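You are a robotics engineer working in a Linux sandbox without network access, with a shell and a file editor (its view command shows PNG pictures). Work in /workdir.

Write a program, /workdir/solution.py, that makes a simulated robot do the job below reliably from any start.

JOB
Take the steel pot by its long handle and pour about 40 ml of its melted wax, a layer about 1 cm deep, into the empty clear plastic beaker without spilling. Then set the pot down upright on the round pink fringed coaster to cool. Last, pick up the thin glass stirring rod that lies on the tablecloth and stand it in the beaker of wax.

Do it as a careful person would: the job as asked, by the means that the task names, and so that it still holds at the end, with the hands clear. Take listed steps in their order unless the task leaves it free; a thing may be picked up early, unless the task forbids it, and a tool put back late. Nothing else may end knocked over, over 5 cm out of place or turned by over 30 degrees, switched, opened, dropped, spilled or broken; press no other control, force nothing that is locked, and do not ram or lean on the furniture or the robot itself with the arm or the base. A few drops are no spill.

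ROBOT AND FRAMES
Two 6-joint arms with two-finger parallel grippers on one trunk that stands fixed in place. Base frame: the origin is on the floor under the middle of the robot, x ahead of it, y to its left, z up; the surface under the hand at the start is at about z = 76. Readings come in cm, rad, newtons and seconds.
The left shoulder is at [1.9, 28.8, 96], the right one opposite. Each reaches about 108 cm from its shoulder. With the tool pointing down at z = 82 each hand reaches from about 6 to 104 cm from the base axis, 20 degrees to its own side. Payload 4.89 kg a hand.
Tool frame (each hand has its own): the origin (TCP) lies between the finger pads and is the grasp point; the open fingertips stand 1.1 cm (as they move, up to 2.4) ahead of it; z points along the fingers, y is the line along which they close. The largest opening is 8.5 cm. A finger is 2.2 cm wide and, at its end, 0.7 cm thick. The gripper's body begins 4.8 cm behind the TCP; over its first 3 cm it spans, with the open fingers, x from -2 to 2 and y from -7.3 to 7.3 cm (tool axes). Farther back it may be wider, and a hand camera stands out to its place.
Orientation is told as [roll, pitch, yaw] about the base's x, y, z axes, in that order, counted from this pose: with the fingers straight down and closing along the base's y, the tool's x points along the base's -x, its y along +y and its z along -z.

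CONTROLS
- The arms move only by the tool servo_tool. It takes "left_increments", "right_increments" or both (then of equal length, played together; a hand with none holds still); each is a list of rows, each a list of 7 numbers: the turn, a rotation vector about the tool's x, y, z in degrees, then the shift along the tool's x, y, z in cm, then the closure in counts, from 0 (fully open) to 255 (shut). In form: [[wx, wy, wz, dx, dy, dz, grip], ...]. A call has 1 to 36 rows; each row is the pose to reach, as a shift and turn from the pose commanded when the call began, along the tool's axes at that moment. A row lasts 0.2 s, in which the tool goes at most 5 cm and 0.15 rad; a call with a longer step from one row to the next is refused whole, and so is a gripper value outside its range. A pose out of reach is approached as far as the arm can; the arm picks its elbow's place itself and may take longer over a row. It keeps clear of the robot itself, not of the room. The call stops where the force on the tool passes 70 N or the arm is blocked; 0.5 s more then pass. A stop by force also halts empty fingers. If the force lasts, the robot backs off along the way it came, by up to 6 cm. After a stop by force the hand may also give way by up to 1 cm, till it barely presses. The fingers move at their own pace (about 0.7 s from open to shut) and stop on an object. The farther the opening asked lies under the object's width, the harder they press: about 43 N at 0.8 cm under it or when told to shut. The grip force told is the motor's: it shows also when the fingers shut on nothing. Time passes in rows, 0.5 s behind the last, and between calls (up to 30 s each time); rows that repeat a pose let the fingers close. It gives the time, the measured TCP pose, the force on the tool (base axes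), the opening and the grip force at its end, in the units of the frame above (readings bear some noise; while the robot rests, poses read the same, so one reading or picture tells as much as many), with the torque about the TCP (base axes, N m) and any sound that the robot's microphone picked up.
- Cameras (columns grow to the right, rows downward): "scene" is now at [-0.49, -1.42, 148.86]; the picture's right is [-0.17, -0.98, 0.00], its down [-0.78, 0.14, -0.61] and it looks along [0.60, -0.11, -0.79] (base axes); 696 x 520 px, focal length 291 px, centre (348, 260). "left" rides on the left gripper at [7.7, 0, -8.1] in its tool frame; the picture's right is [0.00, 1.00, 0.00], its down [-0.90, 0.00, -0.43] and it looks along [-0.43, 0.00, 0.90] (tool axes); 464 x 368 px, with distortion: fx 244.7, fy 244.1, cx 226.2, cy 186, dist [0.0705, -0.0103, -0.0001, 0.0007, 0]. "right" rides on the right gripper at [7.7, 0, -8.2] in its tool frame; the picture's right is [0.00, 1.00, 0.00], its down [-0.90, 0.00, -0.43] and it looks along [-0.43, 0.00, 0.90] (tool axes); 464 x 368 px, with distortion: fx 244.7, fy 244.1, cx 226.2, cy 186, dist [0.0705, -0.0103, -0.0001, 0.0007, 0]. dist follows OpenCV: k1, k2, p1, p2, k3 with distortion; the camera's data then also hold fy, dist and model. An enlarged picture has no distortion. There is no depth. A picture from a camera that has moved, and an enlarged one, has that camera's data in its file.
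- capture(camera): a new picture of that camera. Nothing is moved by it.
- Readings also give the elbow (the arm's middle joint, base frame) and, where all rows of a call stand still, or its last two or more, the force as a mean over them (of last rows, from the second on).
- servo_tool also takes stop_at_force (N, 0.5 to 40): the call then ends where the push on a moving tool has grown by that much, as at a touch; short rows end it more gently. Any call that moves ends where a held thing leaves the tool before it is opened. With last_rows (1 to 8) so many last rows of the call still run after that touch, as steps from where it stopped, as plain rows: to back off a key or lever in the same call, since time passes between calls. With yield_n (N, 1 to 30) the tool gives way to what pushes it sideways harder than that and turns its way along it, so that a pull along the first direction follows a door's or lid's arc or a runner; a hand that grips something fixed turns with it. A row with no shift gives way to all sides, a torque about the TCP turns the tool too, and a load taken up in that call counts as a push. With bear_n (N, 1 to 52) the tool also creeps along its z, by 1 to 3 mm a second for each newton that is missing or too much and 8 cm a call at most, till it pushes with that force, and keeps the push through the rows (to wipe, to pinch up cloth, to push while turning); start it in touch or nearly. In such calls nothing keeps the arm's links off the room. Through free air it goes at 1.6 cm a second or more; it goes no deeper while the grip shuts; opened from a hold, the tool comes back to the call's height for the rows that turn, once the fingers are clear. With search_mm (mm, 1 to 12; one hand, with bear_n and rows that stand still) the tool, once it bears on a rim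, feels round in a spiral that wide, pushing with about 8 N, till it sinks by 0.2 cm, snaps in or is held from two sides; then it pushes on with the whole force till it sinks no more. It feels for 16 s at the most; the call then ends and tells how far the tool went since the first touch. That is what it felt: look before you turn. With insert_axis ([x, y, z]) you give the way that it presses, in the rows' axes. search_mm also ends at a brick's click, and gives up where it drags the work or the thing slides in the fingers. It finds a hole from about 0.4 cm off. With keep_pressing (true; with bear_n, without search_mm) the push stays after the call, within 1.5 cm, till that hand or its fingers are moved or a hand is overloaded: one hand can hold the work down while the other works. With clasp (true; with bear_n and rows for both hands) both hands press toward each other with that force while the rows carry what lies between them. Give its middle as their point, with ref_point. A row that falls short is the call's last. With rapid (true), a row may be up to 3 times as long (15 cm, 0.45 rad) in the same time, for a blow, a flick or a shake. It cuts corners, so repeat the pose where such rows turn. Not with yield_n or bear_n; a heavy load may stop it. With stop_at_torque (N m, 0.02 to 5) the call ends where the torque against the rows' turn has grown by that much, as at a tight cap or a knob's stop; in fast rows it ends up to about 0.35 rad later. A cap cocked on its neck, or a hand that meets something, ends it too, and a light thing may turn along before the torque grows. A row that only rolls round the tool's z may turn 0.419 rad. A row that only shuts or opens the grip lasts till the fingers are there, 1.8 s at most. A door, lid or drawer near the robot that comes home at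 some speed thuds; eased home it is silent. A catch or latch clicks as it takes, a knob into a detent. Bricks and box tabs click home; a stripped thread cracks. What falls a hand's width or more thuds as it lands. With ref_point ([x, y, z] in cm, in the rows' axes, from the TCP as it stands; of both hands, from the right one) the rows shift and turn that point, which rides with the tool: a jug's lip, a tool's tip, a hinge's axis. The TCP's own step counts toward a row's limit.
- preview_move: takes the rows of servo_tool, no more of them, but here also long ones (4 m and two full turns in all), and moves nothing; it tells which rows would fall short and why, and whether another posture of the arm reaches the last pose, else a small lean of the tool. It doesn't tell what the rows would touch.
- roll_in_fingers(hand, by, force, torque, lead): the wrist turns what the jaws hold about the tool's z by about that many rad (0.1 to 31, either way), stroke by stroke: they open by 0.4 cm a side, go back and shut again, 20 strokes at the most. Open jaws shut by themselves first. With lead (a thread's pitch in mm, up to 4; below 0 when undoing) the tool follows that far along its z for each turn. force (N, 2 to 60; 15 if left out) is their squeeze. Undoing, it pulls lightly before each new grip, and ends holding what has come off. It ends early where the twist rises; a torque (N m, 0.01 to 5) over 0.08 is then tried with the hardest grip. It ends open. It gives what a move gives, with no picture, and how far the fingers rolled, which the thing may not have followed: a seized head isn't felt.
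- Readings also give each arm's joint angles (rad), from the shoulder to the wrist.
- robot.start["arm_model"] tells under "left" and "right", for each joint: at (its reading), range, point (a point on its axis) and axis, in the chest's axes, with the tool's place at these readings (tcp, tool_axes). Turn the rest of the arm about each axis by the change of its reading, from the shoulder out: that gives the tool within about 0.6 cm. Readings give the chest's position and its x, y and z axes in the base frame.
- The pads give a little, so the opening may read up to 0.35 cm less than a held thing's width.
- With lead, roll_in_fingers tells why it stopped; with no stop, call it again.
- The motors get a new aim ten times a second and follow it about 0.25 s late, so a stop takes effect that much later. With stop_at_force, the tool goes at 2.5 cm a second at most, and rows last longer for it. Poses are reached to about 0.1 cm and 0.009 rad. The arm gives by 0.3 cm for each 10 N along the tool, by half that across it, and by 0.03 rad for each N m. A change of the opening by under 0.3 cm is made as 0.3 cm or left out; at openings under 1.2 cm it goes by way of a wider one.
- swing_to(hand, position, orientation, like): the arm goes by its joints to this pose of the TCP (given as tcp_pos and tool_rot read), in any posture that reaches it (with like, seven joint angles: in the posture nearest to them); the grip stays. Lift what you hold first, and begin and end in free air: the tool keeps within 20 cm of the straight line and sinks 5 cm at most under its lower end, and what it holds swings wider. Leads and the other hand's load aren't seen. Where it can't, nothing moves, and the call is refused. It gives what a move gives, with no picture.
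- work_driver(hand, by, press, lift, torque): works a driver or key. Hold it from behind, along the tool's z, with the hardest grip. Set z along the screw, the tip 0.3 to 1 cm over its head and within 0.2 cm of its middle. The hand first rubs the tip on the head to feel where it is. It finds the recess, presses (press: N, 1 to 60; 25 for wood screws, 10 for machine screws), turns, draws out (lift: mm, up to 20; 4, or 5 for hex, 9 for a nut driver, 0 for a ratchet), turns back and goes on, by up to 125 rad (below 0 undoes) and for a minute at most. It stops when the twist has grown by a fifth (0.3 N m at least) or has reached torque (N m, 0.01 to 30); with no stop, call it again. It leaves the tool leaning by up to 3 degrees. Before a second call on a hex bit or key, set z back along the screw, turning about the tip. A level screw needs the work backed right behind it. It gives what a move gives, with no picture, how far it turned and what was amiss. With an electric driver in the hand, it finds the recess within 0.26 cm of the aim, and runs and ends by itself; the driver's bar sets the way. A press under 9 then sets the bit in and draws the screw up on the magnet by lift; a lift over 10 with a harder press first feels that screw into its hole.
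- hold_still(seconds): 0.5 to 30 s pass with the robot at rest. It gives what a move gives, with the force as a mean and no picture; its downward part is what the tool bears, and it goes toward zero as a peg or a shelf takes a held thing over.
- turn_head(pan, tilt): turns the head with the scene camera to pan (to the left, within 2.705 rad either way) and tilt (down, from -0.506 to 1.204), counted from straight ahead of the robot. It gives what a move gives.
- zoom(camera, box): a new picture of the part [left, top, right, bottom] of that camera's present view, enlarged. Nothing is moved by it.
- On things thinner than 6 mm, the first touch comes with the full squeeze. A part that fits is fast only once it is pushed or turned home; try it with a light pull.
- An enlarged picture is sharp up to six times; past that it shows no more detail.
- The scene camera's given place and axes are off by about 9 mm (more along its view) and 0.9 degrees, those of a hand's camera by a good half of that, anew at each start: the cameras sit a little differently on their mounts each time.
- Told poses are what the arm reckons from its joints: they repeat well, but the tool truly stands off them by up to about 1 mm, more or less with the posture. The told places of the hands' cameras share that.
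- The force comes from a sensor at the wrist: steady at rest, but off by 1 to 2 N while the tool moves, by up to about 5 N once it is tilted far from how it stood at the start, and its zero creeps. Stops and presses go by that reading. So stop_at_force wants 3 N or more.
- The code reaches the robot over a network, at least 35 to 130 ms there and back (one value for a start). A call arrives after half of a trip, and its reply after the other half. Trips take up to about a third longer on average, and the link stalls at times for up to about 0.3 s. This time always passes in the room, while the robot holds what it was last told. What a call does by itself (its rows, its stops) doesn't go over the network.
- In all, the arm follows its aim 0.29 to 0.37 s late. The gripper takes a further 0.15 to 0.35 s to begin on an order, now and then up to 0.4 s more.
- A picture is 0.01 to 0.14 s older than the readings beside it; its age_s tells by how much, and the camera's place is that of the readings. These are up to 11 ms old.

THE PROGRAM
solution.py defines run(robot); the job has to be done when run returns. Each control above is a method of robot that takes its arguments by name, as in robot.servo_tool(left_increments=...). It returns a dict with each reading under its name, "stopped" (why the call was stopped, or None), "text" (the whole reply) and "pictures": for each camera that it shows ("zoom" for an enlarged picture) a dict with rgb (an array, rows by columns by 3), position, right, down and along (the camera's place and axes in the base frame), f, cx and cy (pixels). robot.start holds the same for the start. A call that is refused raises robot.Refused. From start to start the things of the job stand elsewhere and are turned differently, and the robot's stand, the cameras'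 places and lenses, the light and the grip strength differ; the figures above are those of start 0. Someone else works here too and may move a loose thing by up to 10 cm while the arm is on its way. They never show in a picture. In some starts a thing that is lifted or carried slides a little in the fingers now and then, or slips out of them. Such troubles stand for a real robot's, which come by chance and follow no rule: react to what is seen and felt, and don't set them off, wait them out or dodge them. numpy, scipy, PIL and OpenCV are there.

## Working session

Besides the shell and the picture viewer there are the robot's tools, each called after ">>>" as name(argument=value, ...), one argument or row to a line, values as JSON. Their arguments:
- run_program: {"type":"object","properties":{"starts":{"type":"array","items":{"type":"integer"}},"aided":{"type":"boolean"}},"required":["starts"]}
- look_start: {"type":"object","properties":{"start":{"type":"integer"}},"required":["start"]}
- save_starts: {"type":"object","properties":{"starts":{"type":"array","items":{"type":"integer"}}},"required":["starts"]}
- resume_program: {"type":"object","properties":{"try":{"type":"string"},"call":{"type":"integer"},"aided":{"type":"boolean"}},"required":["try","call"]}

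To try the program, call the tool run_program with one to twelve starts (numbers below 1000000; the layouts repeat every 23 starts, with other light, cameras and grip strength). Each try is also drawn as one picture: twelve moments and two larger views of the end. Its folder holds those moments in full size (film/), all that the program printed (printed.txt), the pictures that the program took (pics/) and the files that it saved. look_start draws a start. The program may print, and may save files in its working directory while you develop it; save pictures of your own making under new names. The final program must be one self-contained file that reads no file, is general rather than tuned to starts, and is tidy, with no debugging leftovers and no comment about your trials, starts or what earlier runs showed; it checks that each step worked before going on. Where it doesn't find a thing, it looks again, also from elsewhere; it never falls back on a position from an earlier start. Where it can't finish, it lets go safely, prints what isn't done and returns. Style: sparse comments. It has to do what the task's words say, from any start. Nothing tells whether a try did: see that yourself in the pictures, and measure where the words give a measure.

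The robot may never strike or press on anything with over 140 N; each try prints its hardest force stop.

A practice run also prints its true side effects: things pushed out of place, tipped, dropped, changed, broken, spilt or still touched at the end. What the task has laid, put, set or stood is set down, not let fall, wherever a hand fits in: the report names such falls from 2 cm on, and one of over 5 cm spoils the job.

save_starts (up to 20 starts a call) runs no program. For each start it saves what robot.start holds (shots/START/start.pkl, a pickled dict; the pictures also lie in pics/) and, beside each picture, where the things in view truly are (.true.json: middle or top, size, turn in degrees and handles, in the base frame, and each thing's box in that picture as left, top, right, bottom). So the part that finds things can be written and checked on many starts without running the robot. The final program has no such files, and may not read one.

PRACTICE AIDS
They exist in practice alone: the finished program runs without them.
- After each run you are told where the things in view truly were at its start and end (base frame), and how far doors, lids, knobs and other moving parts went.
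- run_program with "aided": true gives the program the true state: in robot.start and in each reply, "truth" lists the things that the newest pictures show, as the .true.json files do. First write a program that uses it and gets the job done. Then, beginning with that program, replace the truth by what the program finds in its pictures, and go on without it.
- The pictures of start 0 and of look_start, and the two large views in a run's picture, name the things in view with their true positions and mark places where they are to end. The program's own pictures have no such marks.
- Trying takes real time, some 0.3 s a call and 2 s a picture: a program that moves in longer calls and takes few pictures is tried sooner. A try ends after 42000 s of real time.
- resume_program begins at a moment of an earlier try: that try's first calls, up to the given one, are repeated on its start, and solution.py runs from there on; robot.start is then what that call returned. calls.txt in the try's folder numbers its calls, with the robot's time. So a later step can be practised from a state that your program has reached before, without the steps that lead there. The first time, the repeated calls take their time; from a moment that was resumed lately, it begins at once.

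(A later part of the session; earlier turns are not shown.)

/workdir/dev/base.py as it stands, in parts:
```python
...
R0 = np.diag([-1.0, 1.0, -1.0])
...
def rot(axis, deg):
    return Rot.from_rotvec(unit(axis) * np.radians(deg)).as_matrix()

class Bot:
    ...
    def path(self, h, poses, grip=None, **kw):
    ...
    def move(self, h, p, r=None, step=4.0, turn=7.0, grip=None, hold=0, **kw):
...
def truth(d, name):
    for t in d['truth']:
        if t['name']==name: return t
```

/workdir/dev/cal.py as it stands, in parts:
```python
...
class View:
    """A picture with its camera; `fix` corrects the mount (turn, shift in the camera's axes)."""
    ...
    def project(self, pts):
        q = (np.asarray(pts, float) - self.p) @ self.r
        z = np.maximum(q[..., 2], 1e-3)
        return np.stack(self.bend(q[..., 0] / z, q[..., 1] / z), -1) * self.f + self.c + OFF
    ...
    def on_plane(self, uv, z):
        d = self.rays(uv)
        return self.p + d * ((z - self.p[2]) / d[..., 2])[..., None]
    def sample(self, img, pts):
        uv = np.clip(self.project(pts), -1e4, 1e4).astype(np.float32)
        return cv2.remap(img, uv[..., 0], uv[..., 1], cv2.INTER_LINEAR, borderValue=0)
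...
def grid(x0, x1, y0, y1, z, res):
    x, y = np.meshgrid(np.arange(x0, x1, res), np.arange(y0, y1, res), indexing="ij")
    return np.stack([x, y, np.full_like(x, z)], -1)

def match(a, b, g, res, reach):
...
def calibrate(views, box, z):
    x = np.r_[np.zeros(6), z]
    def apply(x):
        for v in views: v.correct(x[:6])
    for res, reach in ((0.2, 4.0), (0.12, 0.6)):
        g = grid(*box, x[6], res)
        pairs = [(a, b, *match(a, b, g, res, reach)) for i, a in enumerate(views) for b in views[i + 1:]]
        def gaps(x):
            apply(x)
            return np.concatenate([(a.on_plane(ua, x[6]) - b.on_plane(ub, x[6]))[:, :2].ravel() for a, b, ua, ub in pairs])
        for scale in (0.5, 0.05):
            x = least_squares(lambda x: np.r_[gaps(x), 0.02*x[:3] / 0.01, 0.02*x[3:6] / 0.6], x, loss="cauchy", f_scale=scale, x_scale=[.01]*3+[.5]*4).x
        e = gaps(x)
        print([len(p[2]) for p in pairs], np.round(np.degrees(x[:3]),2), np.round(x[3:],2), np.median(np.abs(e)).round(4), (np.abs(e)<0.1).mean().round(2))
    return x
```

View /workdir/view/a.png

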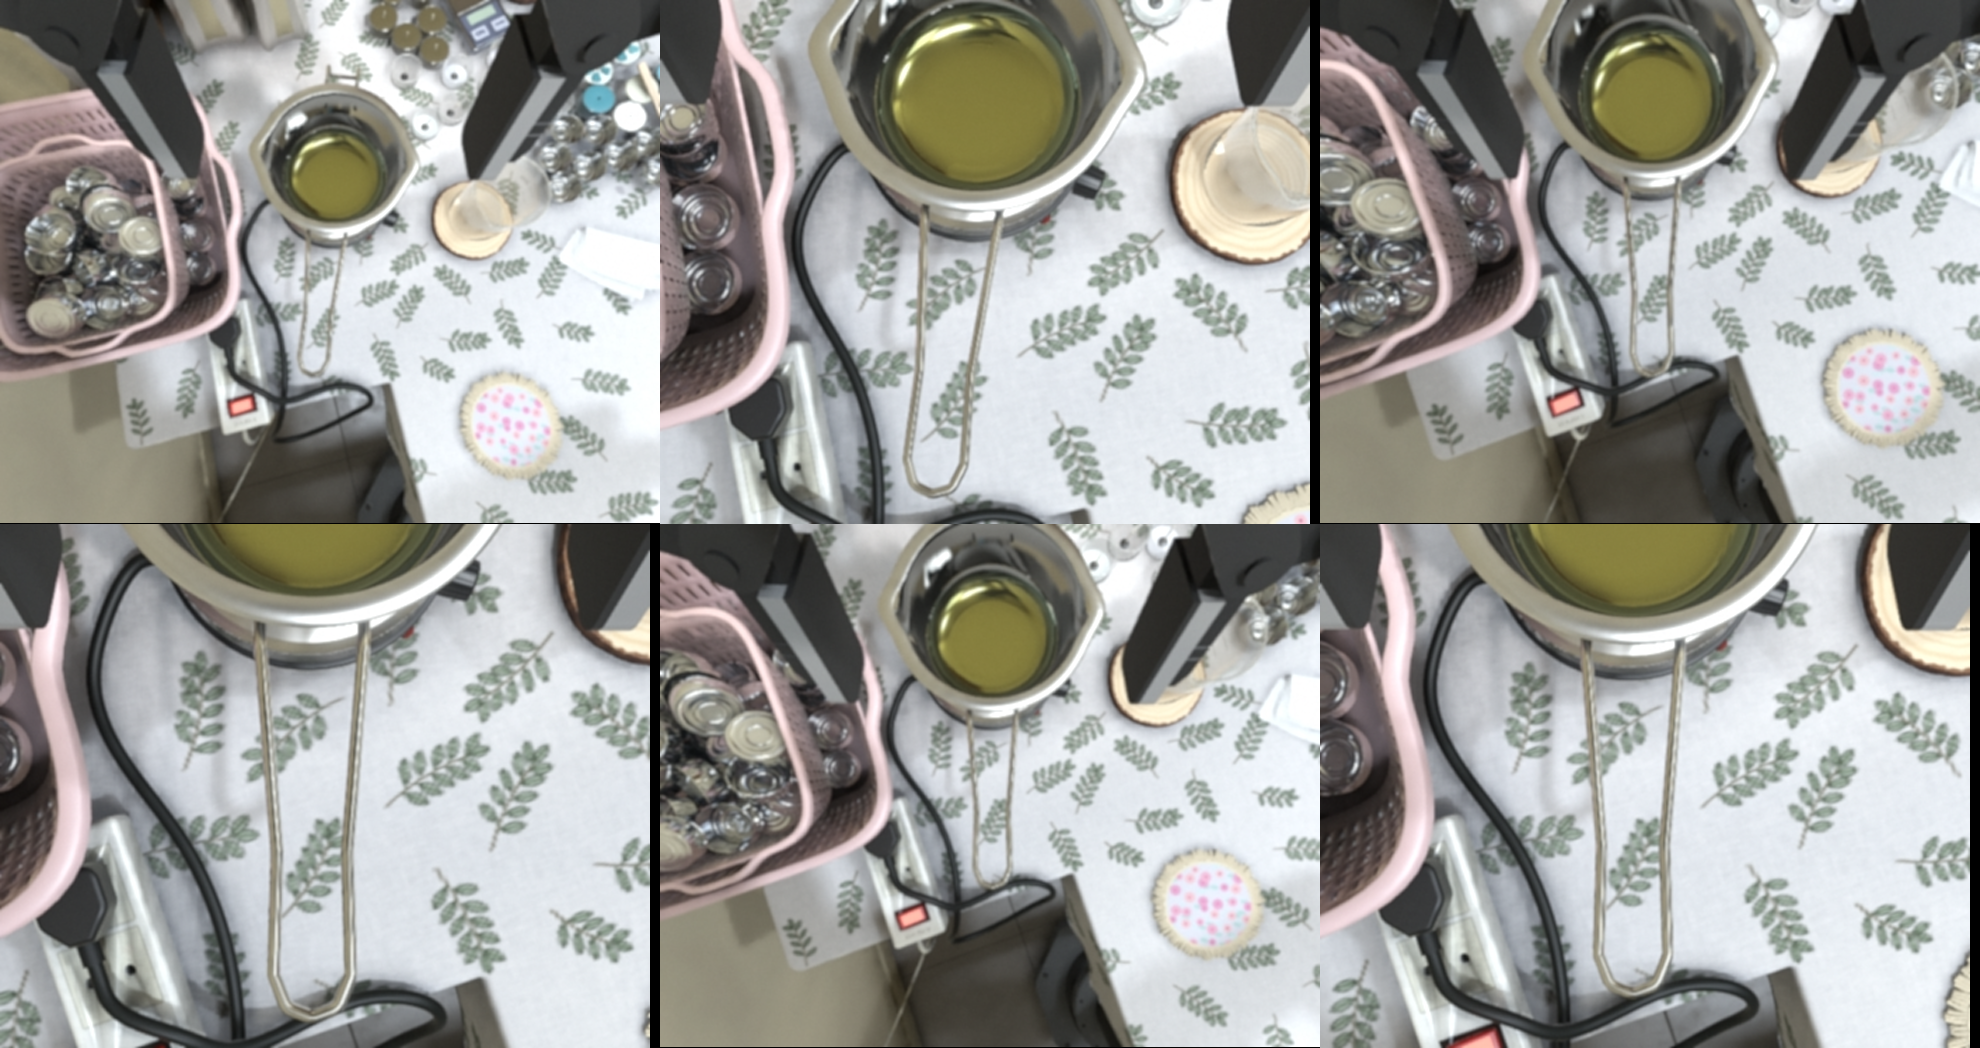

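View /workdir/view/b.png

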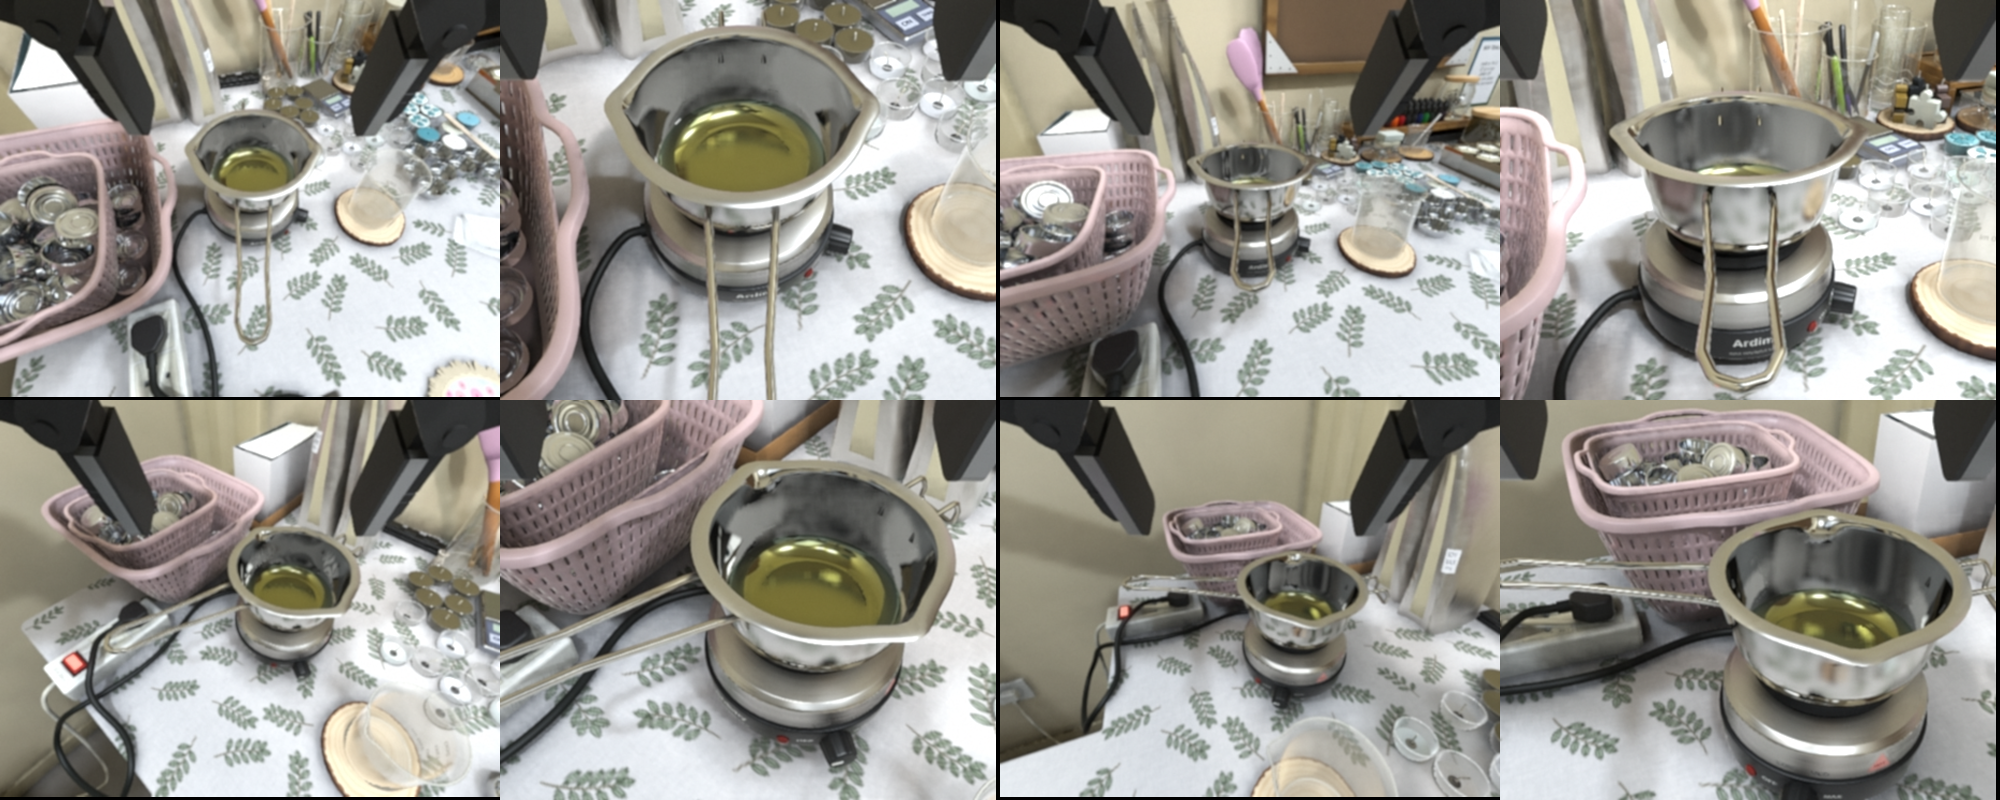

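```bash
cd /workdir; python3 - <<'EOF'
import re
s=open('dev/cal.py').read()
s=s.replace("(a.on_plane(ua, x[6]) - b.on_plane(ub, x[6]))[:, :2].ravel()","(b.project(a.on_plane(ua, x[6])) - ub).ravel()")
s=s.replace("(0.5, 0.05)","(3, 0.3)").replace("0.02*x[:3]","0.2*x[:3]").replace("0.02*x[3:6]","0.2*x[3:6]").replace("(np.abs(e)<0.1)","(np.abs(e)<0.6)")
open('dev/cal.py','w').write(s)
EOF
python3 -c "
import sys,pickle,time; sys.path.insert(0,'dev')
import cal
from cal import *
S=pickle.load(open('runs/004_start0/shots.pkl','rb'))
for s in S[::2]: print(np.round(s['position'],1),np.round(s['along'],2), s['f'],s['cx'],s['cy'])
print({k:v for k,v in S[5].items() if k!='rgb'})
for off in (0,-0.5):
    cal.OFF=off
    V=[View(s) for s in S[:4]]
    t=time.time(); x=calibrate(V,(30,80,-30,20),76); print(time.time()-t)
    V=[View(s) for s in S[:4]+S[4::2]]
    t=time.time(); x=calibrate(V,(30,80,-30,20),76); print(time.time()-t)
np.save('view/fix0.npy',x)
"
```

```text
[ 40.4  -3.  106.7] [ 0.43  0.   -0.9 ] 244.7 226.2 186.0
[ 53.   -5.5 109.8] [ 0.06  0.07 -1.  ] 244.7 226.2 186.0
[ 70.   13.6 119.5] [ 0.14 -0.02 -0.99] 244.7 226.2 186.0
[ 71.9  14.6 111. ] [ 0.01 -0.   -1.  ] 244.7 226.2 186.0
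[ 71.7  14.7 113.6] [ 0.01 -0.01 -1.  ] 244.7 226.2 186.0
[ 62.7  17.8 110.8] [ 0.55 -0.18 -0.81] 244.7 226.2 186.0
[ 54.9  20.5 101.7] [ 0.82 -0.28 -0.49] 244.7 226.2 186.0
[ 64.    0.8 109.3] [ 0.5   0.42 -0.76] 244.7 226.2 186.0
[ 69.9 -10.9 104.9] [ 0.27  0.78 -0.57] 244.7 226.2 186.0
{'position': array([ 70.04,  13.58, 119.47]), 'right': array([0.2303, 0.973 , 0.0146]), 'down': array([ 0.9625, -0.2299,  0.1443]), 'along': array([ 0.1438, -0.0192, -0.9894]), 'f': 496.7, 'cx': 232.5, 'cy': 186.8, 'age_s': 0.04, 'tool': (array([ 74.82,  12.55, 109.46]), array([[-0.92981889,  0.23103668, -0.2864592 ],
       [ 0.21673036,  0.97285323,  0.08114524],
       [ 0.29743029,  0.01336597, -0.95464998]])), 'hand': 'left'}
[186, 196, 186, 204, 175, 179] [ 0.45 -0.83 -0.14] [ 0.1  -0.17 -2.81 75.92] 0.133 0.88
[160, 173, 158, 193, 166, 171] [ 0.46 -0.85 -0.1 ] [ 0.1  -0.16 -1.81 75.92] 0.0604 0.93
1.6703131198883057
[186, 196, 186, 123, 101, 119, 50, 30, 9, 15, 204, 175, 141, 107, 123, 53, 34, 20, 26, 179, 145, 109, 130, 60, 32, 19, 23, 112, 95, 107, 42, 24, 3, 4, 118, 135, 69, 40, 19, 23, 131, 68, 34, 14, 19, 69, 35, 14, 19, 41, 16, 17, 17, 18, 22] [ 0.5  -0.88 -0.02] [ 0.11 -0.12  0.15 75.94] 0.1709 0.85
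[141, 158, 147, 97, 76, 89, 46, 27, 12, 12, 164, 146, 109, 81, 97, 46, 28, 23, 29, 154, 113, 83, 98, 50, 28, 20, 24, 88, 74, 85, 36, 20, 4, 3, 98, 111, 69, 37, 21, 20, 122, 63, 28, 12, 16, 67, 28, 14, 17, 44, 20, 17, 19, 18, 26] [ 0.52 -0.9  -0.02] [ 0.12 -0.11  0.16 75.93] 0.116 0.91
7.887335538864136
[185, 195, 183, 204, 178, 177] [ 0.5  -0.9  -0.08] [ 7.000e-02 -2.100e-01 -3.830e+00  7.592e+01] 0.1438 0.88
[172, 180, 168, 189, 160, 170] [ 0.53 -0.9  -0.11] [ 7.000e-02 -1.800e-01 -1.750e+00  7.592e+01] 0.0718 0.93
1.110588550567627
[185, 195, 183, 121, 99, 118, 49, 31, 10, 14, 204, 178, 139, 106, 123, 53, 32, 19, 25, 177, 145, 108, 127, 60, 32, 19, 23, 113, 96, 109, 41, 24, 3, 5, 119, 132, 69, 39, 19, 23, 135, 66, 35, 13, 18, 69, 36, 14, 18, 40, 16, 17, 18, 17, 22] [ 0.54 -0.91 -0.01] [ 5.000e-02 -1.600e-01  1.600e-01  7.593e+01] 0.1738 0.85
[142, 158, 148, 97, 76, 90, 46, 27, 12, 12, 164, 147, 109, 82, 97, 46, 28, 23, 29, 153, 113, 84, 98, 50, 28, 20, 24, 89, 75, 86, 36, 20, 4, 4, 98, 111, 69, 38, 21, 20, 123, 63, 28, 12, 16, 67, 28, 14, 17, 45, 20, 17, 19, 18, 26] [ 0.55 -0.91 -0.02] [ 6.000e-02 -1.600e-01  1.700e-01  7.593e+01] 0.1274 0.91
8.20714282989502
```

```bash
cd /workdir; python3 -c "
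import sys,pickle,time; sys.path.insert(0,'dev')
import cal
from cal import *
S=pickle.load(open('runs/004_start0/shots.pkl','rb'))
x=np.load('view/fix0.npy')
print(S[5]['rgb'].shape)
for i in (4,6,8,10,14):
    a,b=View(S[i]),View(S[i+1])
    ua,ub=match(a,b,grid(40,100,-20,40,76,0.1),0.1,0.6)
    print(len(ua),np.median(a.project(b.on_plane(ub,76))-ua,0))
V=[View(s,x[:6]) for s in S]
a=np.radians(-19); ex=np.array([np.cos(a),np.sin(a),0]); ey=np.array([-ex[1],ex[0],0]); ez=np.array([0,0,1.])
C=np.array([78.2,12.4,0])
res=0.02
def ortho(v,z):
    X,Y=np.meshgrid(np.arange(-16,16,res),np.arange(8,-8,-res))
    im=v.sample(v.rgb,C+X[...,None]*ex+Y[...,None]*ey+z*ez)[:,:,::-1].copy()
    for k in range(-16,16): 
        cv2.line(im,(int((k+16)/res),0),(int((k+16)/res),800),(0,0,255),1); cv2.putText(im,str(k),(int((k+16)/res)+2,12),0,0.4,(255,0,0))
    for k in range(-8,8): 
        cv2.line(im,(0,int((8-k)/res)),(1600,int((8-k)/res)),(0,0,255),1); cv2.putText(im,str(k),(2,int((8-k)/res)-2),0,0.4,(255,0,0))
    return im
cv2.imwrite('view/a.png',np.vstack([ortho(V[5],89.6),ortho(V[8],89.6)]))
def side(v,y):
    X,Z=np.meshgrid(np.arange(-16,16,res),np.arange(92,80,-res))
    im=v.sample(v.rgb,C+X[...,None]*ex+y*ey+Z[...,None]*ez)[:,:,::-1].copy()
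    for k in range(-16,16): 
        cv2.line(im,(int((k+16)/res),0),(int((k+16)/res),800),(0,0,255),1); cv2.putText(im,str(k),(int((k+16)/res)+2,12),0,0.4,(255,0,0))
    for k in range(80,92): 
        cv2.line(im,(0,int((92-k)/res)),(1600,int((92-k)/res)),(0,0,255),1); cv2.putText(im,str(k),(2,int((92-k)/res)-2),0,0.4,(255,0,0))
    return im
cv2.imwrite('view/b.png',np.vstack([side(V[17],-1.15),side(V[15],-1.15)]))
"
```

```text
(374, 464, 3)
128 [ 0.03332521 -0.084539  ]
65 [0.0599779  0.04892194]
79 [0.00373219 0.00782699]
90 [-0.03969851 -0.0278077 ]
63 [-0.00756661 -0.04338728]
```

View /workdir/view/a.png

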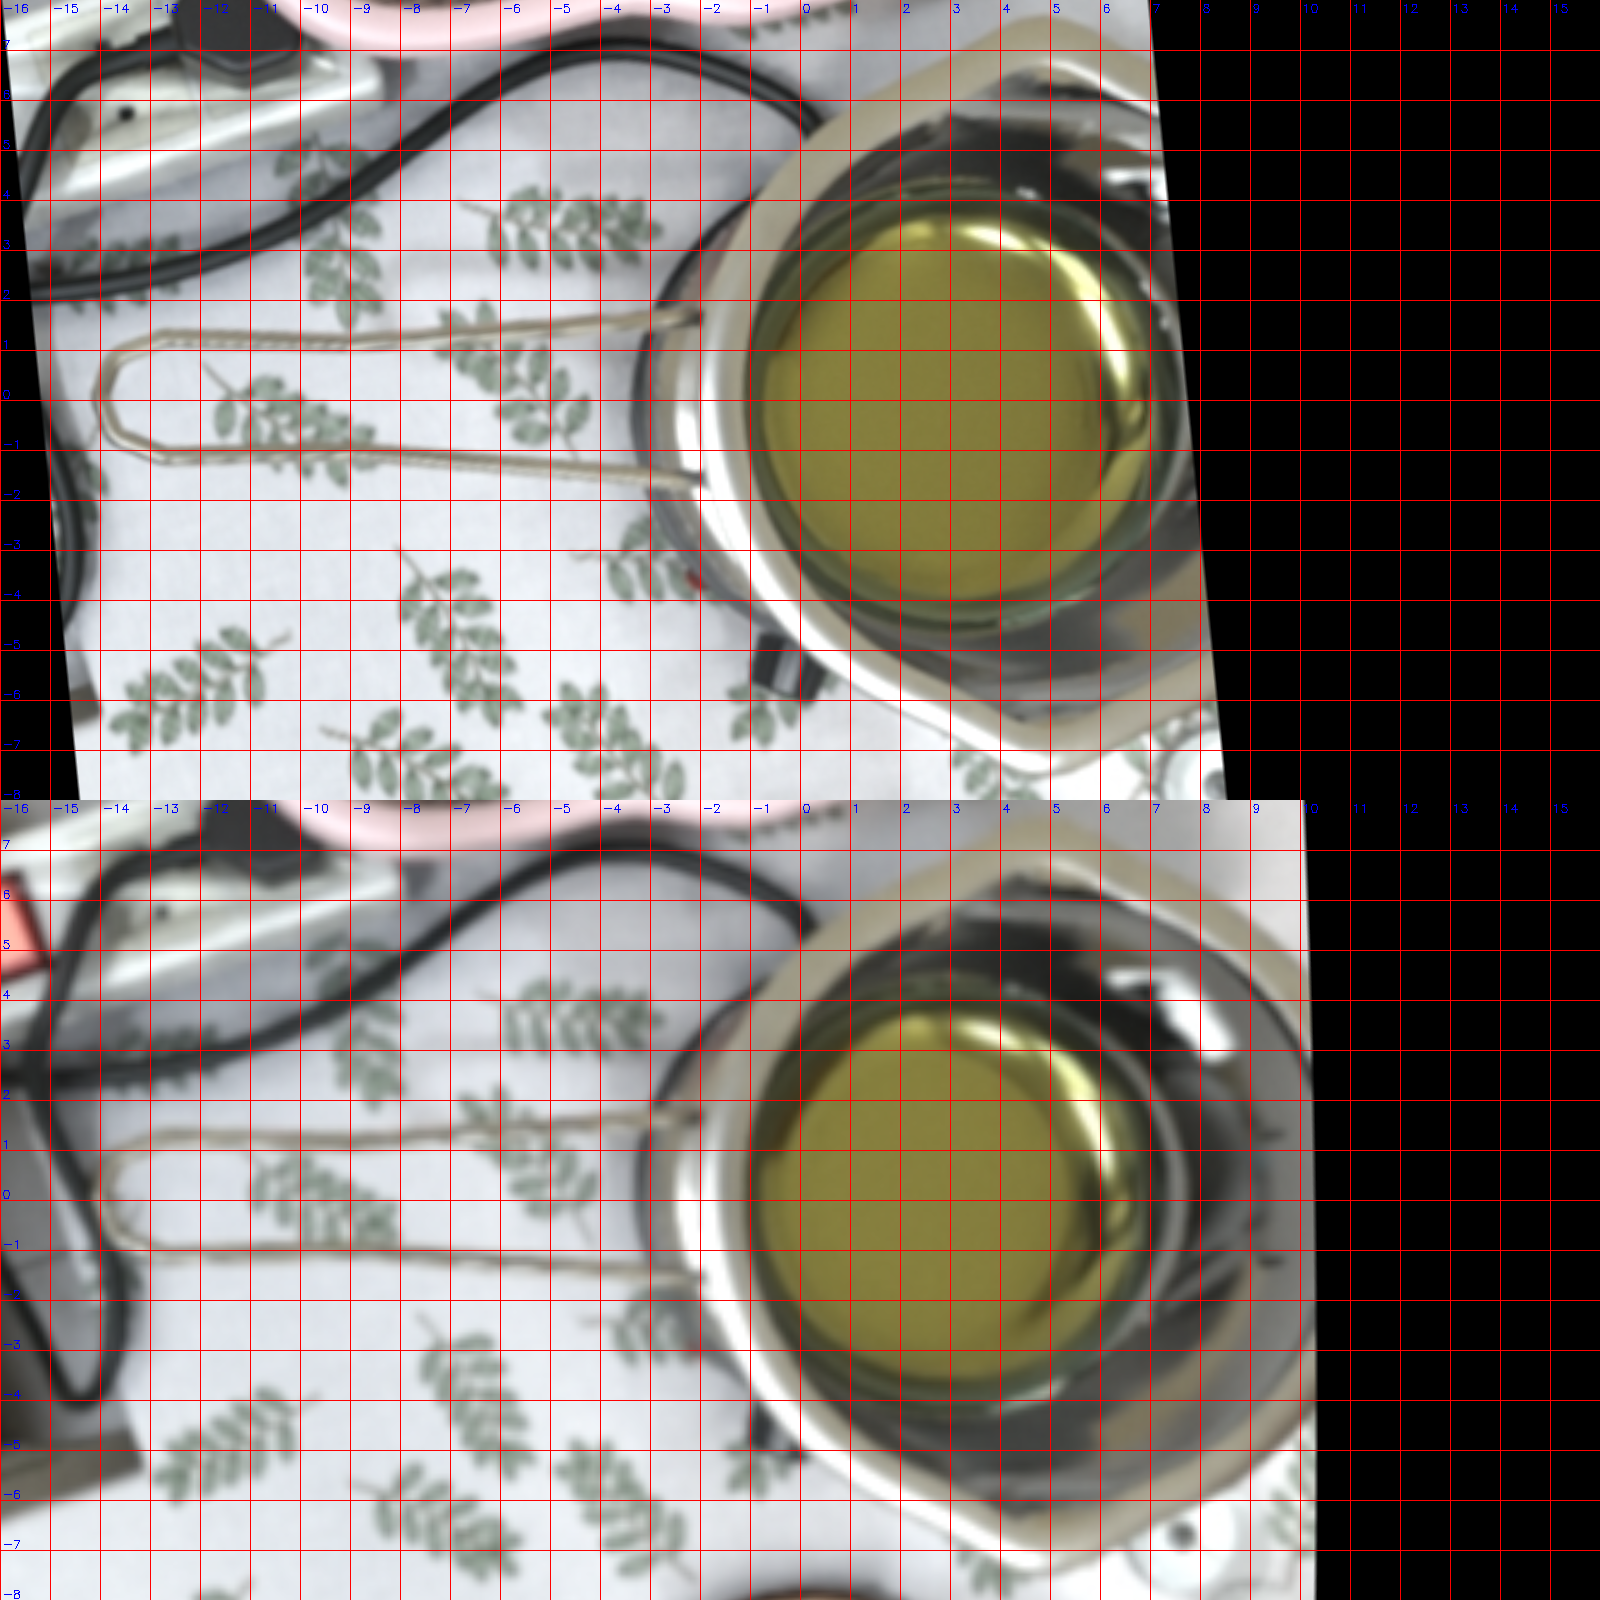

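View /workdir/view/b.png

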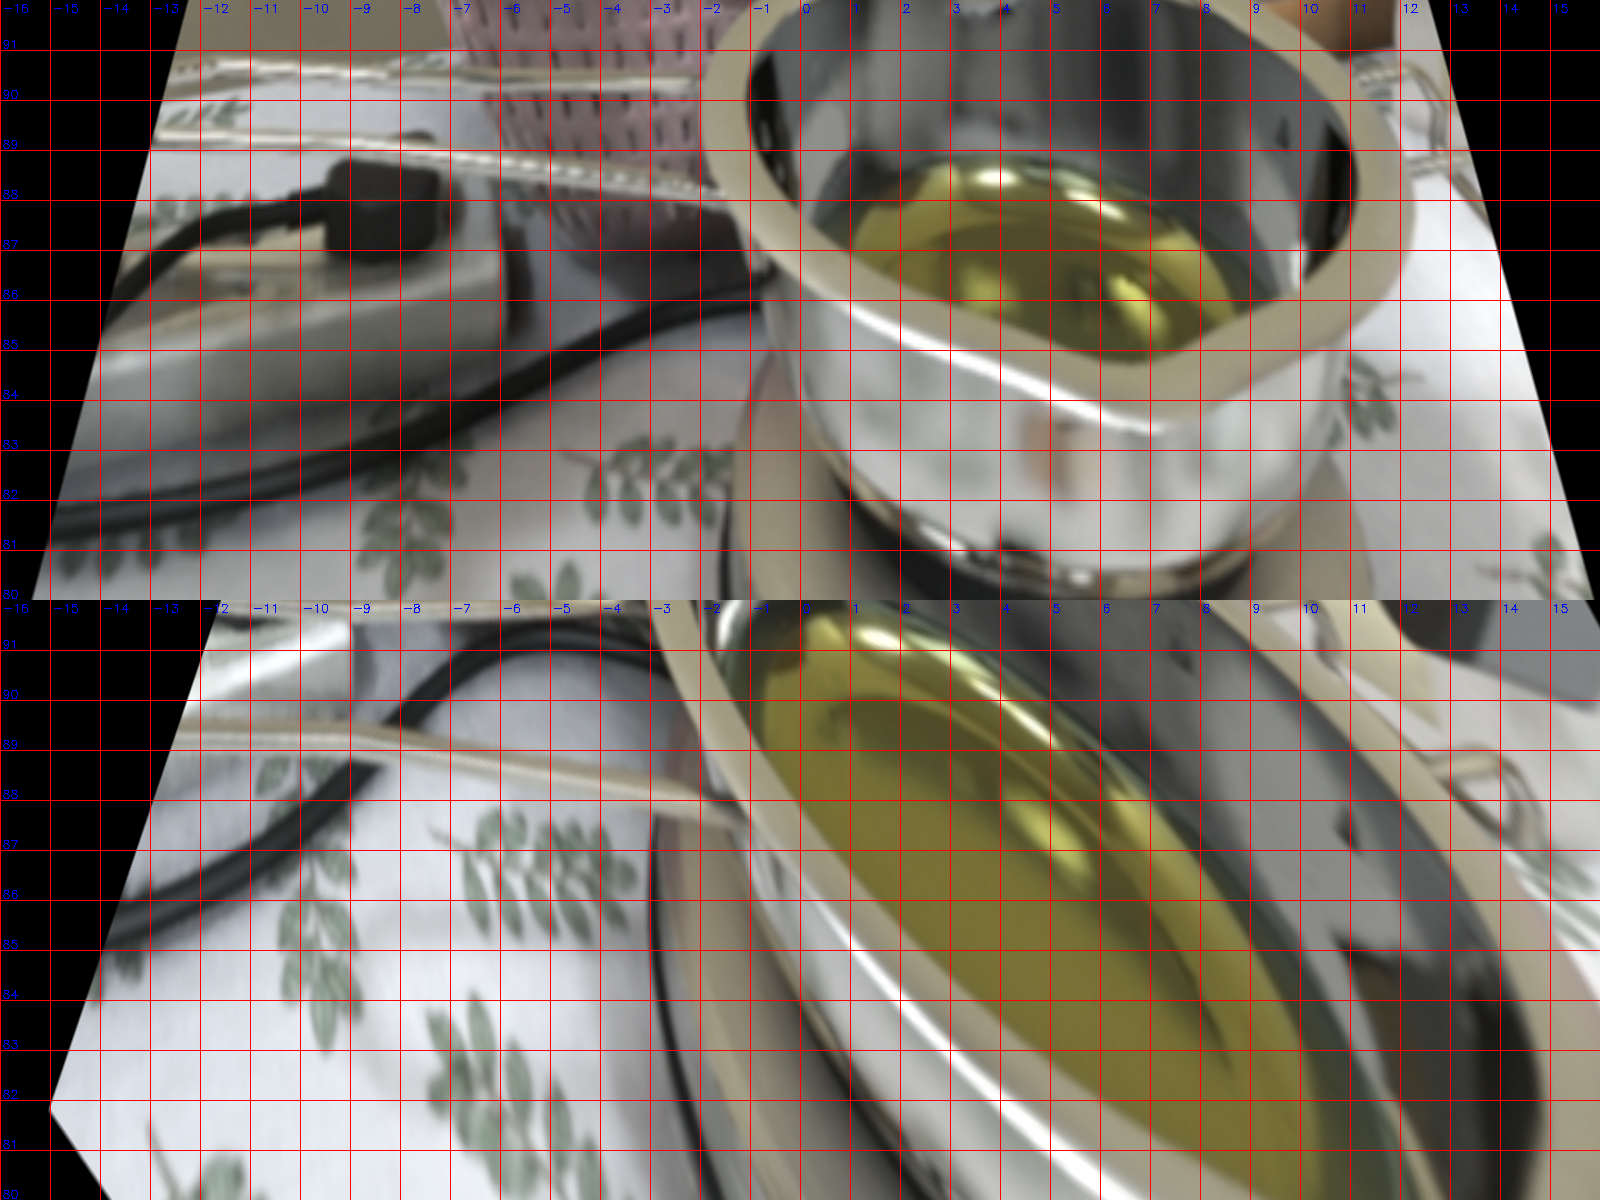

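```bash
cd /workdir; cat dev/base.py > solution.py; cat >> solution.py <<'EOF'

def run(robot):
    b = Bot(robot)
    def pot(tag):
        c=robot.start['pictures']['scene']
        u,v = project(c,P0)[0]; h=50
        z=robot.zoom(camera='scene', box=[u-h*1.33,v-h,u+h*1.33,v+h])
        t=truth(z,'melting pot'); print(tag,t and (t['centre'],t['yaw'],t['tilt'],t['foot_top_z']), b.last['left_tcp_pos'], b.last['left_tool_rot'], b.last['left_wrist_force'], b.last['left_ft_torque'], b.last['left_grip_width'], b.last['left_grasp_force'])
        return t
    P0=np.array(truth(robot.start,'melting pot')['centre'])
    for pitch,gx,gz in [(0,-15.5,6.1),(0,-11,5.7),(40,-15.5,6.1)]:
        t=pot('start')
        yaw=t['yaw']+90; Rp=rot([0,0,1],yaw)
        O=np.array(t['centre'])+Rp@[5,0,0]; O[2]=83.2
        R=Rp@rot([0,1,0],-pitch)@R0
        G=O+Rp@[gx,0,gz]
        b.move('left',G-8*R[:,2],R,grip=90)
        b.move('left',G,R,step=2,hold=2)
        b.move('left',G,R,grip=255)
        b.last=robot.hold_still(seconds=1); pot('gripped')
        robot.capture(camera='left')
        b.move('left',G+[0,0,2],R,step=0.5)
        b.last=robot.hold_still(seconds=1); pot('lifted')
        b.last=robot.hold_still(seconds=15); pot('held')
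        b.move('left',G,R,step=0.5)
        b.move('left',G,R,grip=90)
        b.move('left',G-8*R[:,2],R)
    pot('end')
EOF
```

```text
(no output)
```

>>> run_program(
  starts=[0],
  aided=true,
)

```text
start 0: the program ran to its end; ended at 90 s after 46 calls; force stops 0; side effects: none; picture: runs/005_start0/film.png
truly, at the start (base frame, cm): melting pot middle [78.2, 12.4, 86.4], turned -109.0 degrees; plastic beaker middle [76.8, -5.5, 81.6], turned -132.0 degrees; fringed coaster middle [52.3, -2.5, 76.2], turned 61.0 degrees; glass stirring rod middle [43.0, -23.0, 76.2], turned -90.0 degrees; wax beaker top [76.8, -5.5, 77.5], turned -132.0 degrees; power strip switch middle [61.9, 26.2, 79.0], turned to 12.0 degrees (shut -12.0, open 12.0); hot plate plug middle [70.0, 26.3, 79.0], turned -90.0 degrees; empty tealight tin middle [77.5, 30.6, 86.8], turned -93.0 degrees; power strip middle [66.3, 26.3, 77.4], turned -90.0 degrees; hot plate cord middle [63.8, 20.7, 74.9]; paper tissue middle [68.1, -21.4, 76.7], its own corners [[68.5, -16.4, 76.6], [68.1, -16.4, 76.6], [68.1, -16.4, 76.7], [68.5, -16.5, 76.7]], 29% lying open; paper tissue middle [67.4, -20.2, 76.5], its own corners [[68.8, -15.4, 76.2], [68.4, -15.4, 76.2], [68.4, -15.4, 76.3], [68.8, -15.5, 76.4]], 28% lying open; empty tealight tin middle [80.1, 29.5, 87.2], turned -80.0 degrees; paper tissue middle [67.3, -18.7, 76.2], its own corners [[69.5, -14.2, 76.0], [69.1, -14.1, 76.1], [69.0, -14.1, 76.1], [69.4, -14.3, 76.2]], 29% lying open; empty tealight tin middle [75.0, 34.6, 85.5], turned -90.0 degrees; empty tealight tin middle [74.9, 37.8, 87.0], turned -107.0 degrees
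truly, at the end (base frame, cm): melting pot middle [78.1, 12.4, 86.4], turned -109.0 degrees; plastic beaker middle [76.8, -5.5, 81.6], turned -132.0 degrees; fringed coaster middle [52.3, -2.5, 76.2], turned 61.0 degrees; glass stirring rod middle [43.0, -23.0, 76.2], turned -90.0 degrees; wax beaker top [76.8, -5.5, 77.5], turned -132.0 degrees; power strip switch middle [61.9, 26.2, 79.0], turned to 12.0 degrees (shut -12.0, open 12.0); hot plate plug middle [70.0, 26.3, 79.0], turned -90.0 degrees; power strip middle [66.3, 26.3, 77.4], turned -90.0 degrees; hot plate cord middle [63.8, 20.7, 74.9]; hot plate middle [83.0, 11.0, 79.6], turned -90.0 degrees; heat dial middle [78.6, 4.9, 78.2], turned to 0.0 degrees (shut 0.0, open 180.0); empty tealight tin middle [78.2, 28.9, 77.1], turned -53.0 degrees; small colander basket middle [80.6, 34.1, 84.0], turned -90.0 degrees; empty tealight tin middle [81.7, 27.9, 78.5], turned -9.0 degrees; large colander basket middle [82.3, 33.1, 82.3], turned -90.0 degrees; empty tealight tin middle [87.2, 27.3, 81.3], turned -90.0 degrees
truly, parts that move: power strip switch turns from -12 (shut) to 12 (open) degrees: 12 at the start, 12 to 12 on the way, 12 at the end; heat dial turns from 0 (shut) to 180 (open) degrees: 0 at the start, 0 to 0 on the way, 0 at the end
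start ([78.2, 12.4, 86.4], -109.0, 0, [83.2, 89.7]) [54.51, 13.01, 110.87] [0.0, 0.0, 0.0] [0.0, 0.0, 0.0] [0.0, 0.0, 0.0] 8.52 0.1
gripped ([78.2, 12.4, 86.4], -109.0, 0, [83.2, 89.7]) [68.28, 15.77, 89.29] [0.007, 0.0, -0.328] [0.3, -0.1, 0.6] [0.05, 0.02, 0.0] 2.71 43.0
lifted ([77.8, 12.5, 87.3], -109.0, 6, [82.5, 92.1]) [68.29, 15.82, 91.34] [-0.002, 0.003, -0.328] [-0.2, 0.3, -0.6] [0.01, 0.04, 0.01] 2.71 42.8
held ([77.8, 12.5, 87.3], -109.0, 6, [82.5, 92.1]) [68.29, 15.82, 91.35] [-0.002, 0.002, -0.328] [-0.3, 0.5, -0.6] [-0.05, -0.03, -0.01] 2.71 42.7
start ([78.1, 12.4, 86.4], -109.0, 0, [83.2, 89.7]) [68.25, 15.83, 97.38] [0.002, 0.0, -0.335] [-0.5, 0.2, -0.7] [-0.02, -0.05, -0.02] 5.47 0.0
gripped ([78.1, 12.3, 86.4], -109.0, 0, [83.2, 89.7]) [72.4, 14.29, 88.91] [0.0, -0.002, -0.335] [-0.3, 0.9, 1.0] [-0.2, -0.03, 0.0] 3.19 42.4
lifted ([77.7, 12.6, 87.7], -108.0, 9, [82.3, 93.1]) [72.4, 14.4, 90.87] [0.0, 0.0, -0.325] [0.0, 0.4, -0.3] [-0.01, -0.02, 0.02] 3.19 42.5
held ([77.7, 12.6, 87.7], -108.0, 9, [82.3, 93.1]) [72.4, 14.4, 90.87] [0.0, 0.0, -0.327] [-0.2, 0.5, -0.4] [-0.04, 0.02, 0.0] 3.19 42.5
start ([78.1, 12.4, 86.4], -109.0, 0, [83.2, 89.7]) [72.39, 14.34, 96.96] [0.0, 0.002, -0.326] [0.0, 0.2, -0.5] [-0.03, 0.0, -0.03] 5.47 0.0
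gripped ([78.2, 12.4, 86.4], -109.0, 0, [83.2, 89.7]) [68.16, 15.86, 89.28] [-0.003, -0.698, -0.326] [0.4, 1.5, 2.0] [-0.19, 0.18, -0.2] 2.71 42.5
lifted ([78.1, 12.3, 88.0], -109.0, 2, [84.3, 91.8]) [68.15, 15.78, 91.29] [0.001, -0.695, -0.337] [-0.1, 1.4, -0.1] [-0.02, 0.48, -0.15] 2.71 42.2
held ([78.0, 12.4, 87.8], -109.0, 3, [83.8, 91.8]) [68.15, 15.78, 91.29] [0.001, -0.695, -0.337] [-0.2, 1.5, 0.1] [-0.02, 0.47, -0.16] 2.71 42.9
end ([78.1, 12.4, 86.4], -109.0, 0, [83.2, 89.7]) [63.26, 17.46, 95.41] [0.002, -0.698, -0.335] [0.3, 1.9, 0.9] [-0.19, 0.15, -0.19] 5.47 0.0
```

```bash
cd /workdir; cat > dev/kin.py <<'EOF'
import numpy as np
from scipy.spatial.transform import Rotation as Rot
class Chain:
    def __init__(self, start, hand):
        m = start["arm_model"][hand]
        chest, axes = np.array(start["chest position"]), np.array(start["chest axes"]).T
        self.at, self.range = np.array(m["at"]), np.array(m["range"])
        self.points = chest + np.array(m["point"]) @ axes.T
        self.axes = np.array(m["axis"]) @ axes.T
        self.tcp, self.tool = chest + axes @ m["tcp"], axes @ np.array(m["tool_axes"]).T
    def forward(self, q):
        r, t, pts, axes = np.eye(3), np.zeros(3), [], []
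        for p, a, e in zip(self.points, self.axes, Rot.from_rotvec(self.axes * (q - self.at)[:, None]).as_matrix()):
            pts.append(r @ p + t); axes.append(r @ a)
            r, t = r @ e, t + r @ (p - e @ p)
        return r @ self.tcp + t, r @ self.tool, np.array(pts), np.array(axes)
    def inverse(self, p, r, q):
        q = np.array(q, float)
        for _ in range(80):
            p1, r1, pts, axes = self.forward(q)
            e = np.r_[(p - p1) / 30, Rot.from_matrix(r @ r1.T).as_rotvec()]
            if np.abs(e).max() < 1e-3:
                return q
            j = np.vstack([np.cross(axes, p1 - pts).T / 30, axes.T])
            d = j.T @ np.linalg.solve(j @ j.T + 1e-3 * np.eye(6), e)
            q = np.clip(q + d * min(1, 0.3 / np.abs(d).max()), *self.range.T)
EOF
python3 -c "
import sys,pickle; sys.path.insert(0,'dev')
from base import *
from kin import *
np.set_printoptions(precision=2,suppress=True,linewidth=150)
d=pickle.load(open('shots/0/start.pkl','rb'))
K=Chain(d,'left')
FL=np.diag([-1.,-1,1])
def hold(O,yaw,roll=0):
    Rp=rot([0,0,1],yaw)@rot([1,0,0],roll)
    return O+Rp@[-12.5,0,5.9], Rp@rot([0,1,0],-62)@R0@FL
seed=np.array([0.2,0,0,1.6,-0.5,-1.57,0])
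for O,yaw,roll in [([83,11,83.2],-19,0),([93,21,83.2],-19,0),([83,11,95],-19,0),([77,1,84],0,0),([77,1,89],0,70),([77,1,89],-19,70),([77,1,89],-40,70),([77,-12,89],-19,-70),([52,-2,76.4],-45,0),([38,2,76.4],-45,0),([38,2,76.4],-70,0),([43,15,76.4],-70,0),([43,15,76.4],-90,0),([43,15,76.4],-45,0)]:
    p,r=hold(np.array(O),yaw,roll); q=K.inverse(p,r,seed)
    print(O,yaw,roll,q, None if q is None else K.forward(q)[2][3:].ravel())
q0=K.at; q1=K.inverse(*hold(np.array([75,11,100]),-19),seed)
for t in np.linspace(0,1,9):
    p,r,pts,_=K.forward(q0+t*(q1-q0)); print(t,p,r[:,2],pts[4:].ravel())
"

```

```text
[83, 11, 83.2] -19 0 [ 0.14  0.51  0.    1.71  0.15 -1.4  -0.09] [ 26.61  38.34 132.99  57.49  33.93 109.25  55.69  21.36 109.25  59.32  19.15  95.76]
[93, 21, 83.2] -19 0 [-0.06  0.65  0.    1.47  0.03 -1.22 -0.19] [ 31.87  42.92 129.72  65.15  45.02 109.12  65.95  32.34 109.13  69.31  29.15  95.77]
[83, 11, 95] -19 0 [ 0.14  0.38  0.    1.57 -0.12 -1.4  -0.09] [ 21.41  39.08 135.5   57.48  33.93 121.05  55.69  21.36 121.05  59.32  19.15 107.56]
[77, 1, 84] 0 0 [ 0.59  0.64  0.    1.47 -0.02 -2.08  0.3 ] [ 26.82  27.22 129.98  54.68   8.56 109.68  47.61  -1.99 109.69  51.96   1.    96.56]
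[77, 1, 89] 0 70 [ 0.8   0.99  0.    0.99 -0.08 -2.79 -0.8 ] [ 30.37  16.05 119.24  55.51  -9.71 103.74  46.42 -18.59 103.74  51.96 -10.81  93.31]
[77, 1, 89] -19 70 [ 0.69  0.67  0.    1.57  0.44 -2.38 -1.09] [ 26.04  24.5  129.15  49.58   5.   104.63  41.48  -4.78 104.63  49.47  -2.01  93.3 ]
[77, 1, 89] -40 70 [ 0.45  0.49  0.    1.91  0.66 -1.78 -1.23] [ 23.67  32.68 133.51  47.61  21.09 104.72  42.08   9.66 104.72  50.2    8.07  93.26]
[77, -12, 89] -19 -70 [ 0.3   0.59  0.    1.73  0.57 -1.08  1.17] [ 28.26  34.41 131.4   55.72  25.97 104.73  51.98  13.83 104.74  57.15   7.31  93.3 ]
[52, -2, 76.4] -45 0 [ 0.27  0.31  0.    2.33  0.52 -1.12 -0.26] [ 18.21  37.87 136.49  36.48  32.79 102.19  33.08  20.55 102.19  34.29  15.7   88.96]
[38, 2, 76.4] -45 0 [ 0.26  0.05  0.    2.7   0.63 -1.11 -0.26] [  8.    40.73 138.42  22.41  36.86 102.18  19.11  24.59 102.18  20.29  19.7   88.96]
[38, 2, 76.4] -70 0 [-0.28  0.49  0.    2.46 -0.05 -0.49 -1.41] [ 25.38  46.74 133.53  32.49  48.75  95.03  35.95  36.53  95.03  29.43  25.53  88.97]
[43, 15, 76.4] -70 0 [-0.73  0.75  0.    2.36 -0.65 -0.61 -2.28] [ 28.03  60.88 127.06  28.97  61.73  87.88  37.48  52.3   87.88  34.43  38.53  88.96]
[43, 15, 76.4] -90 0 [-0.55  0.84  0.    2.03 -1.05 -0.72 -2.49] [ 33.38  57.88 124.37  42.46  63.43  86.65  49.08  52.6   86.64  43.    40.04  88.97]
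[43, 15, 76.4] -45 0 [-1.31  1.29  0.    2.86  0.25 -0.7  -2.46] [ 17.22  81.29 107.68   8.68  49.24  86.8   20.96  45.97  86.79  25.33  32.7   88.97]
0.0 [ 54.55  13.02 110.84] [ 0. -0. -1.] [ 48.73  28.11 135.03  44.98  15.97 135.03  54.55  13.03 125.04]
0.125 [ 46.77   6.97 109.58] [-0.33 -0.29 -0.9 ] [ 49.01  28.78 133.89  45.46  16.58 133.89  51.46  11.03 122.35]
0.25 [ 41.52   1.3  112.43] [-0.53 -0.56 -0.64] [ 49.25  29.46 132.76  45.9   17.21 132.76  49.02   9.3  121.46]
0.375 [ 40.74  -3.27 117.18] [-0.52 -0.8  -0.31] [ 49.45  30.15 131.63  46.29  17.85 131.63  48.07   8.09 121.55]
0.5 [ 44.59  -5.82 121.04] [-0.29 -0.96 -0.04] [ 49.6   30.86 130.5   46.65  18.5  130.51  48.73   7.75 121.55]
0.625 [ 51.45  -5.48 121.78] [ 0.07 -0.99  0.08] [ 49.72  31.57 129.38  46.96  19.17 129.38  50.4    8.63 120.6 ]
0.75 [ 58.54  -1.7  118.61] [ 0.46 -0.89  0.01] [ 49.79  32.29 128.27  47.24  19.85 128.27  52.03  10.91 118.41]
0.875 [ 63.05   5.42 112.52] [ 0.74 -0.64 -0.2 ] [ 49.82  33.01 127.16  47.47  20.53 127.16  52.55  14.54 115.4 ]
1.0 [ 63.18  15.07 105.9 ] [ 0.83 -0.29 -0.47] [ 49.81  33.74 126.06  47.66  21.22 126.06  51.32  19.15 112.56]
```

```bash
cd /workdir; cat dev/base.py dev/kin.py > solution.py; cat >> solution.py <<'EOF'

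FL=np.diag([-1.,-1,1])
def run(robot):
    b = Bot(robot)
    K=Chain(robot.start,'left')
    def pot(tag):
        z=robot.capture(camera='left')
        t=truth(z,'melting pot'); print(tag,t and (t['centre'],t['yaw'],t['tilt'],t['foot_top_z']), b.last['left_tcp_pos'], b.last['left_tool_rot'], b.last['left_wrist_force'], b.last['left_ft_torque'], b.last['left_grip_width'], b.last['left_grasp_force'])
        return t
    def swing(q):
        p,r,_,_=K.forward(q)
        b.last=robot.swing_to(hand='left',position=list(p),orientation=list(Rot.from_matrix(r@R0).as_euler('xyz')),like=list(q))
        print('swing',np.round(q,2),b.last['left_joint angles'],b.last['time_s'],b.last['stopped'])
    t=truth(robot.start,'melting pot')
    P0=np.array(t['centre'])
    b.move('right',[55,-35,110])
    q0=np.array(b.last['left_joint angles'])
    q1=K.inverse(np.array([62,15,106.]),rot([0,0,1],-19)@rot([0,1,0],-62)@R0@FL,[0.2,0,0,1.6,-0.5,-1.57,0])
    try:
        swing(q1)
    except robot.Refused as e:
        print(e)
        for s in (0.33,0.67,1): swing(q0+s*(q1-q0))
    pot('flipped')
    for pitch,gx,gz in [(60,-12.5,5.9),(64,-13.5,6.0),(75,-14.8,6.1)]:
        yaw=t['yaw']+90; Rp=rot([0,0,1],yaw)
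        O=np.array(t['centre'])+Rp@[5,0,0]; O[2]=83.2
        R=Rp@rot([0,1,0],-pitch)@R0@FL
        G=O+Rp@[gx,0,gz]
        b.move('left',G+[0,0,6],R,grip=90)
        b.move('left',G,R,step=1,hold=2,stop_at_force=4)
        pot('there')
        b.move('left',G,R,grip=255)
        b.last=robot.hold_still(seconds=1); pot('gripped')
        robot.zoom(camera='scene',box=[190,130,330,250])
        b.move('left',G+[0,0,4],R,step=0.5)
        b.last=robot.hold_still(seconds=1); pot('lifted')
        b.last=robot.hold_still(seconds=30); pot('held')
        b.last=robot.hold_still(seconds=30); pot('held')
        b.move('left',G,R,step=0.5)
        b.move('left',G,R,grip=90)
        b.move('left',G+[0,0,6],R)
        t=pot('end')
EOF
```

```text
(no output)
```

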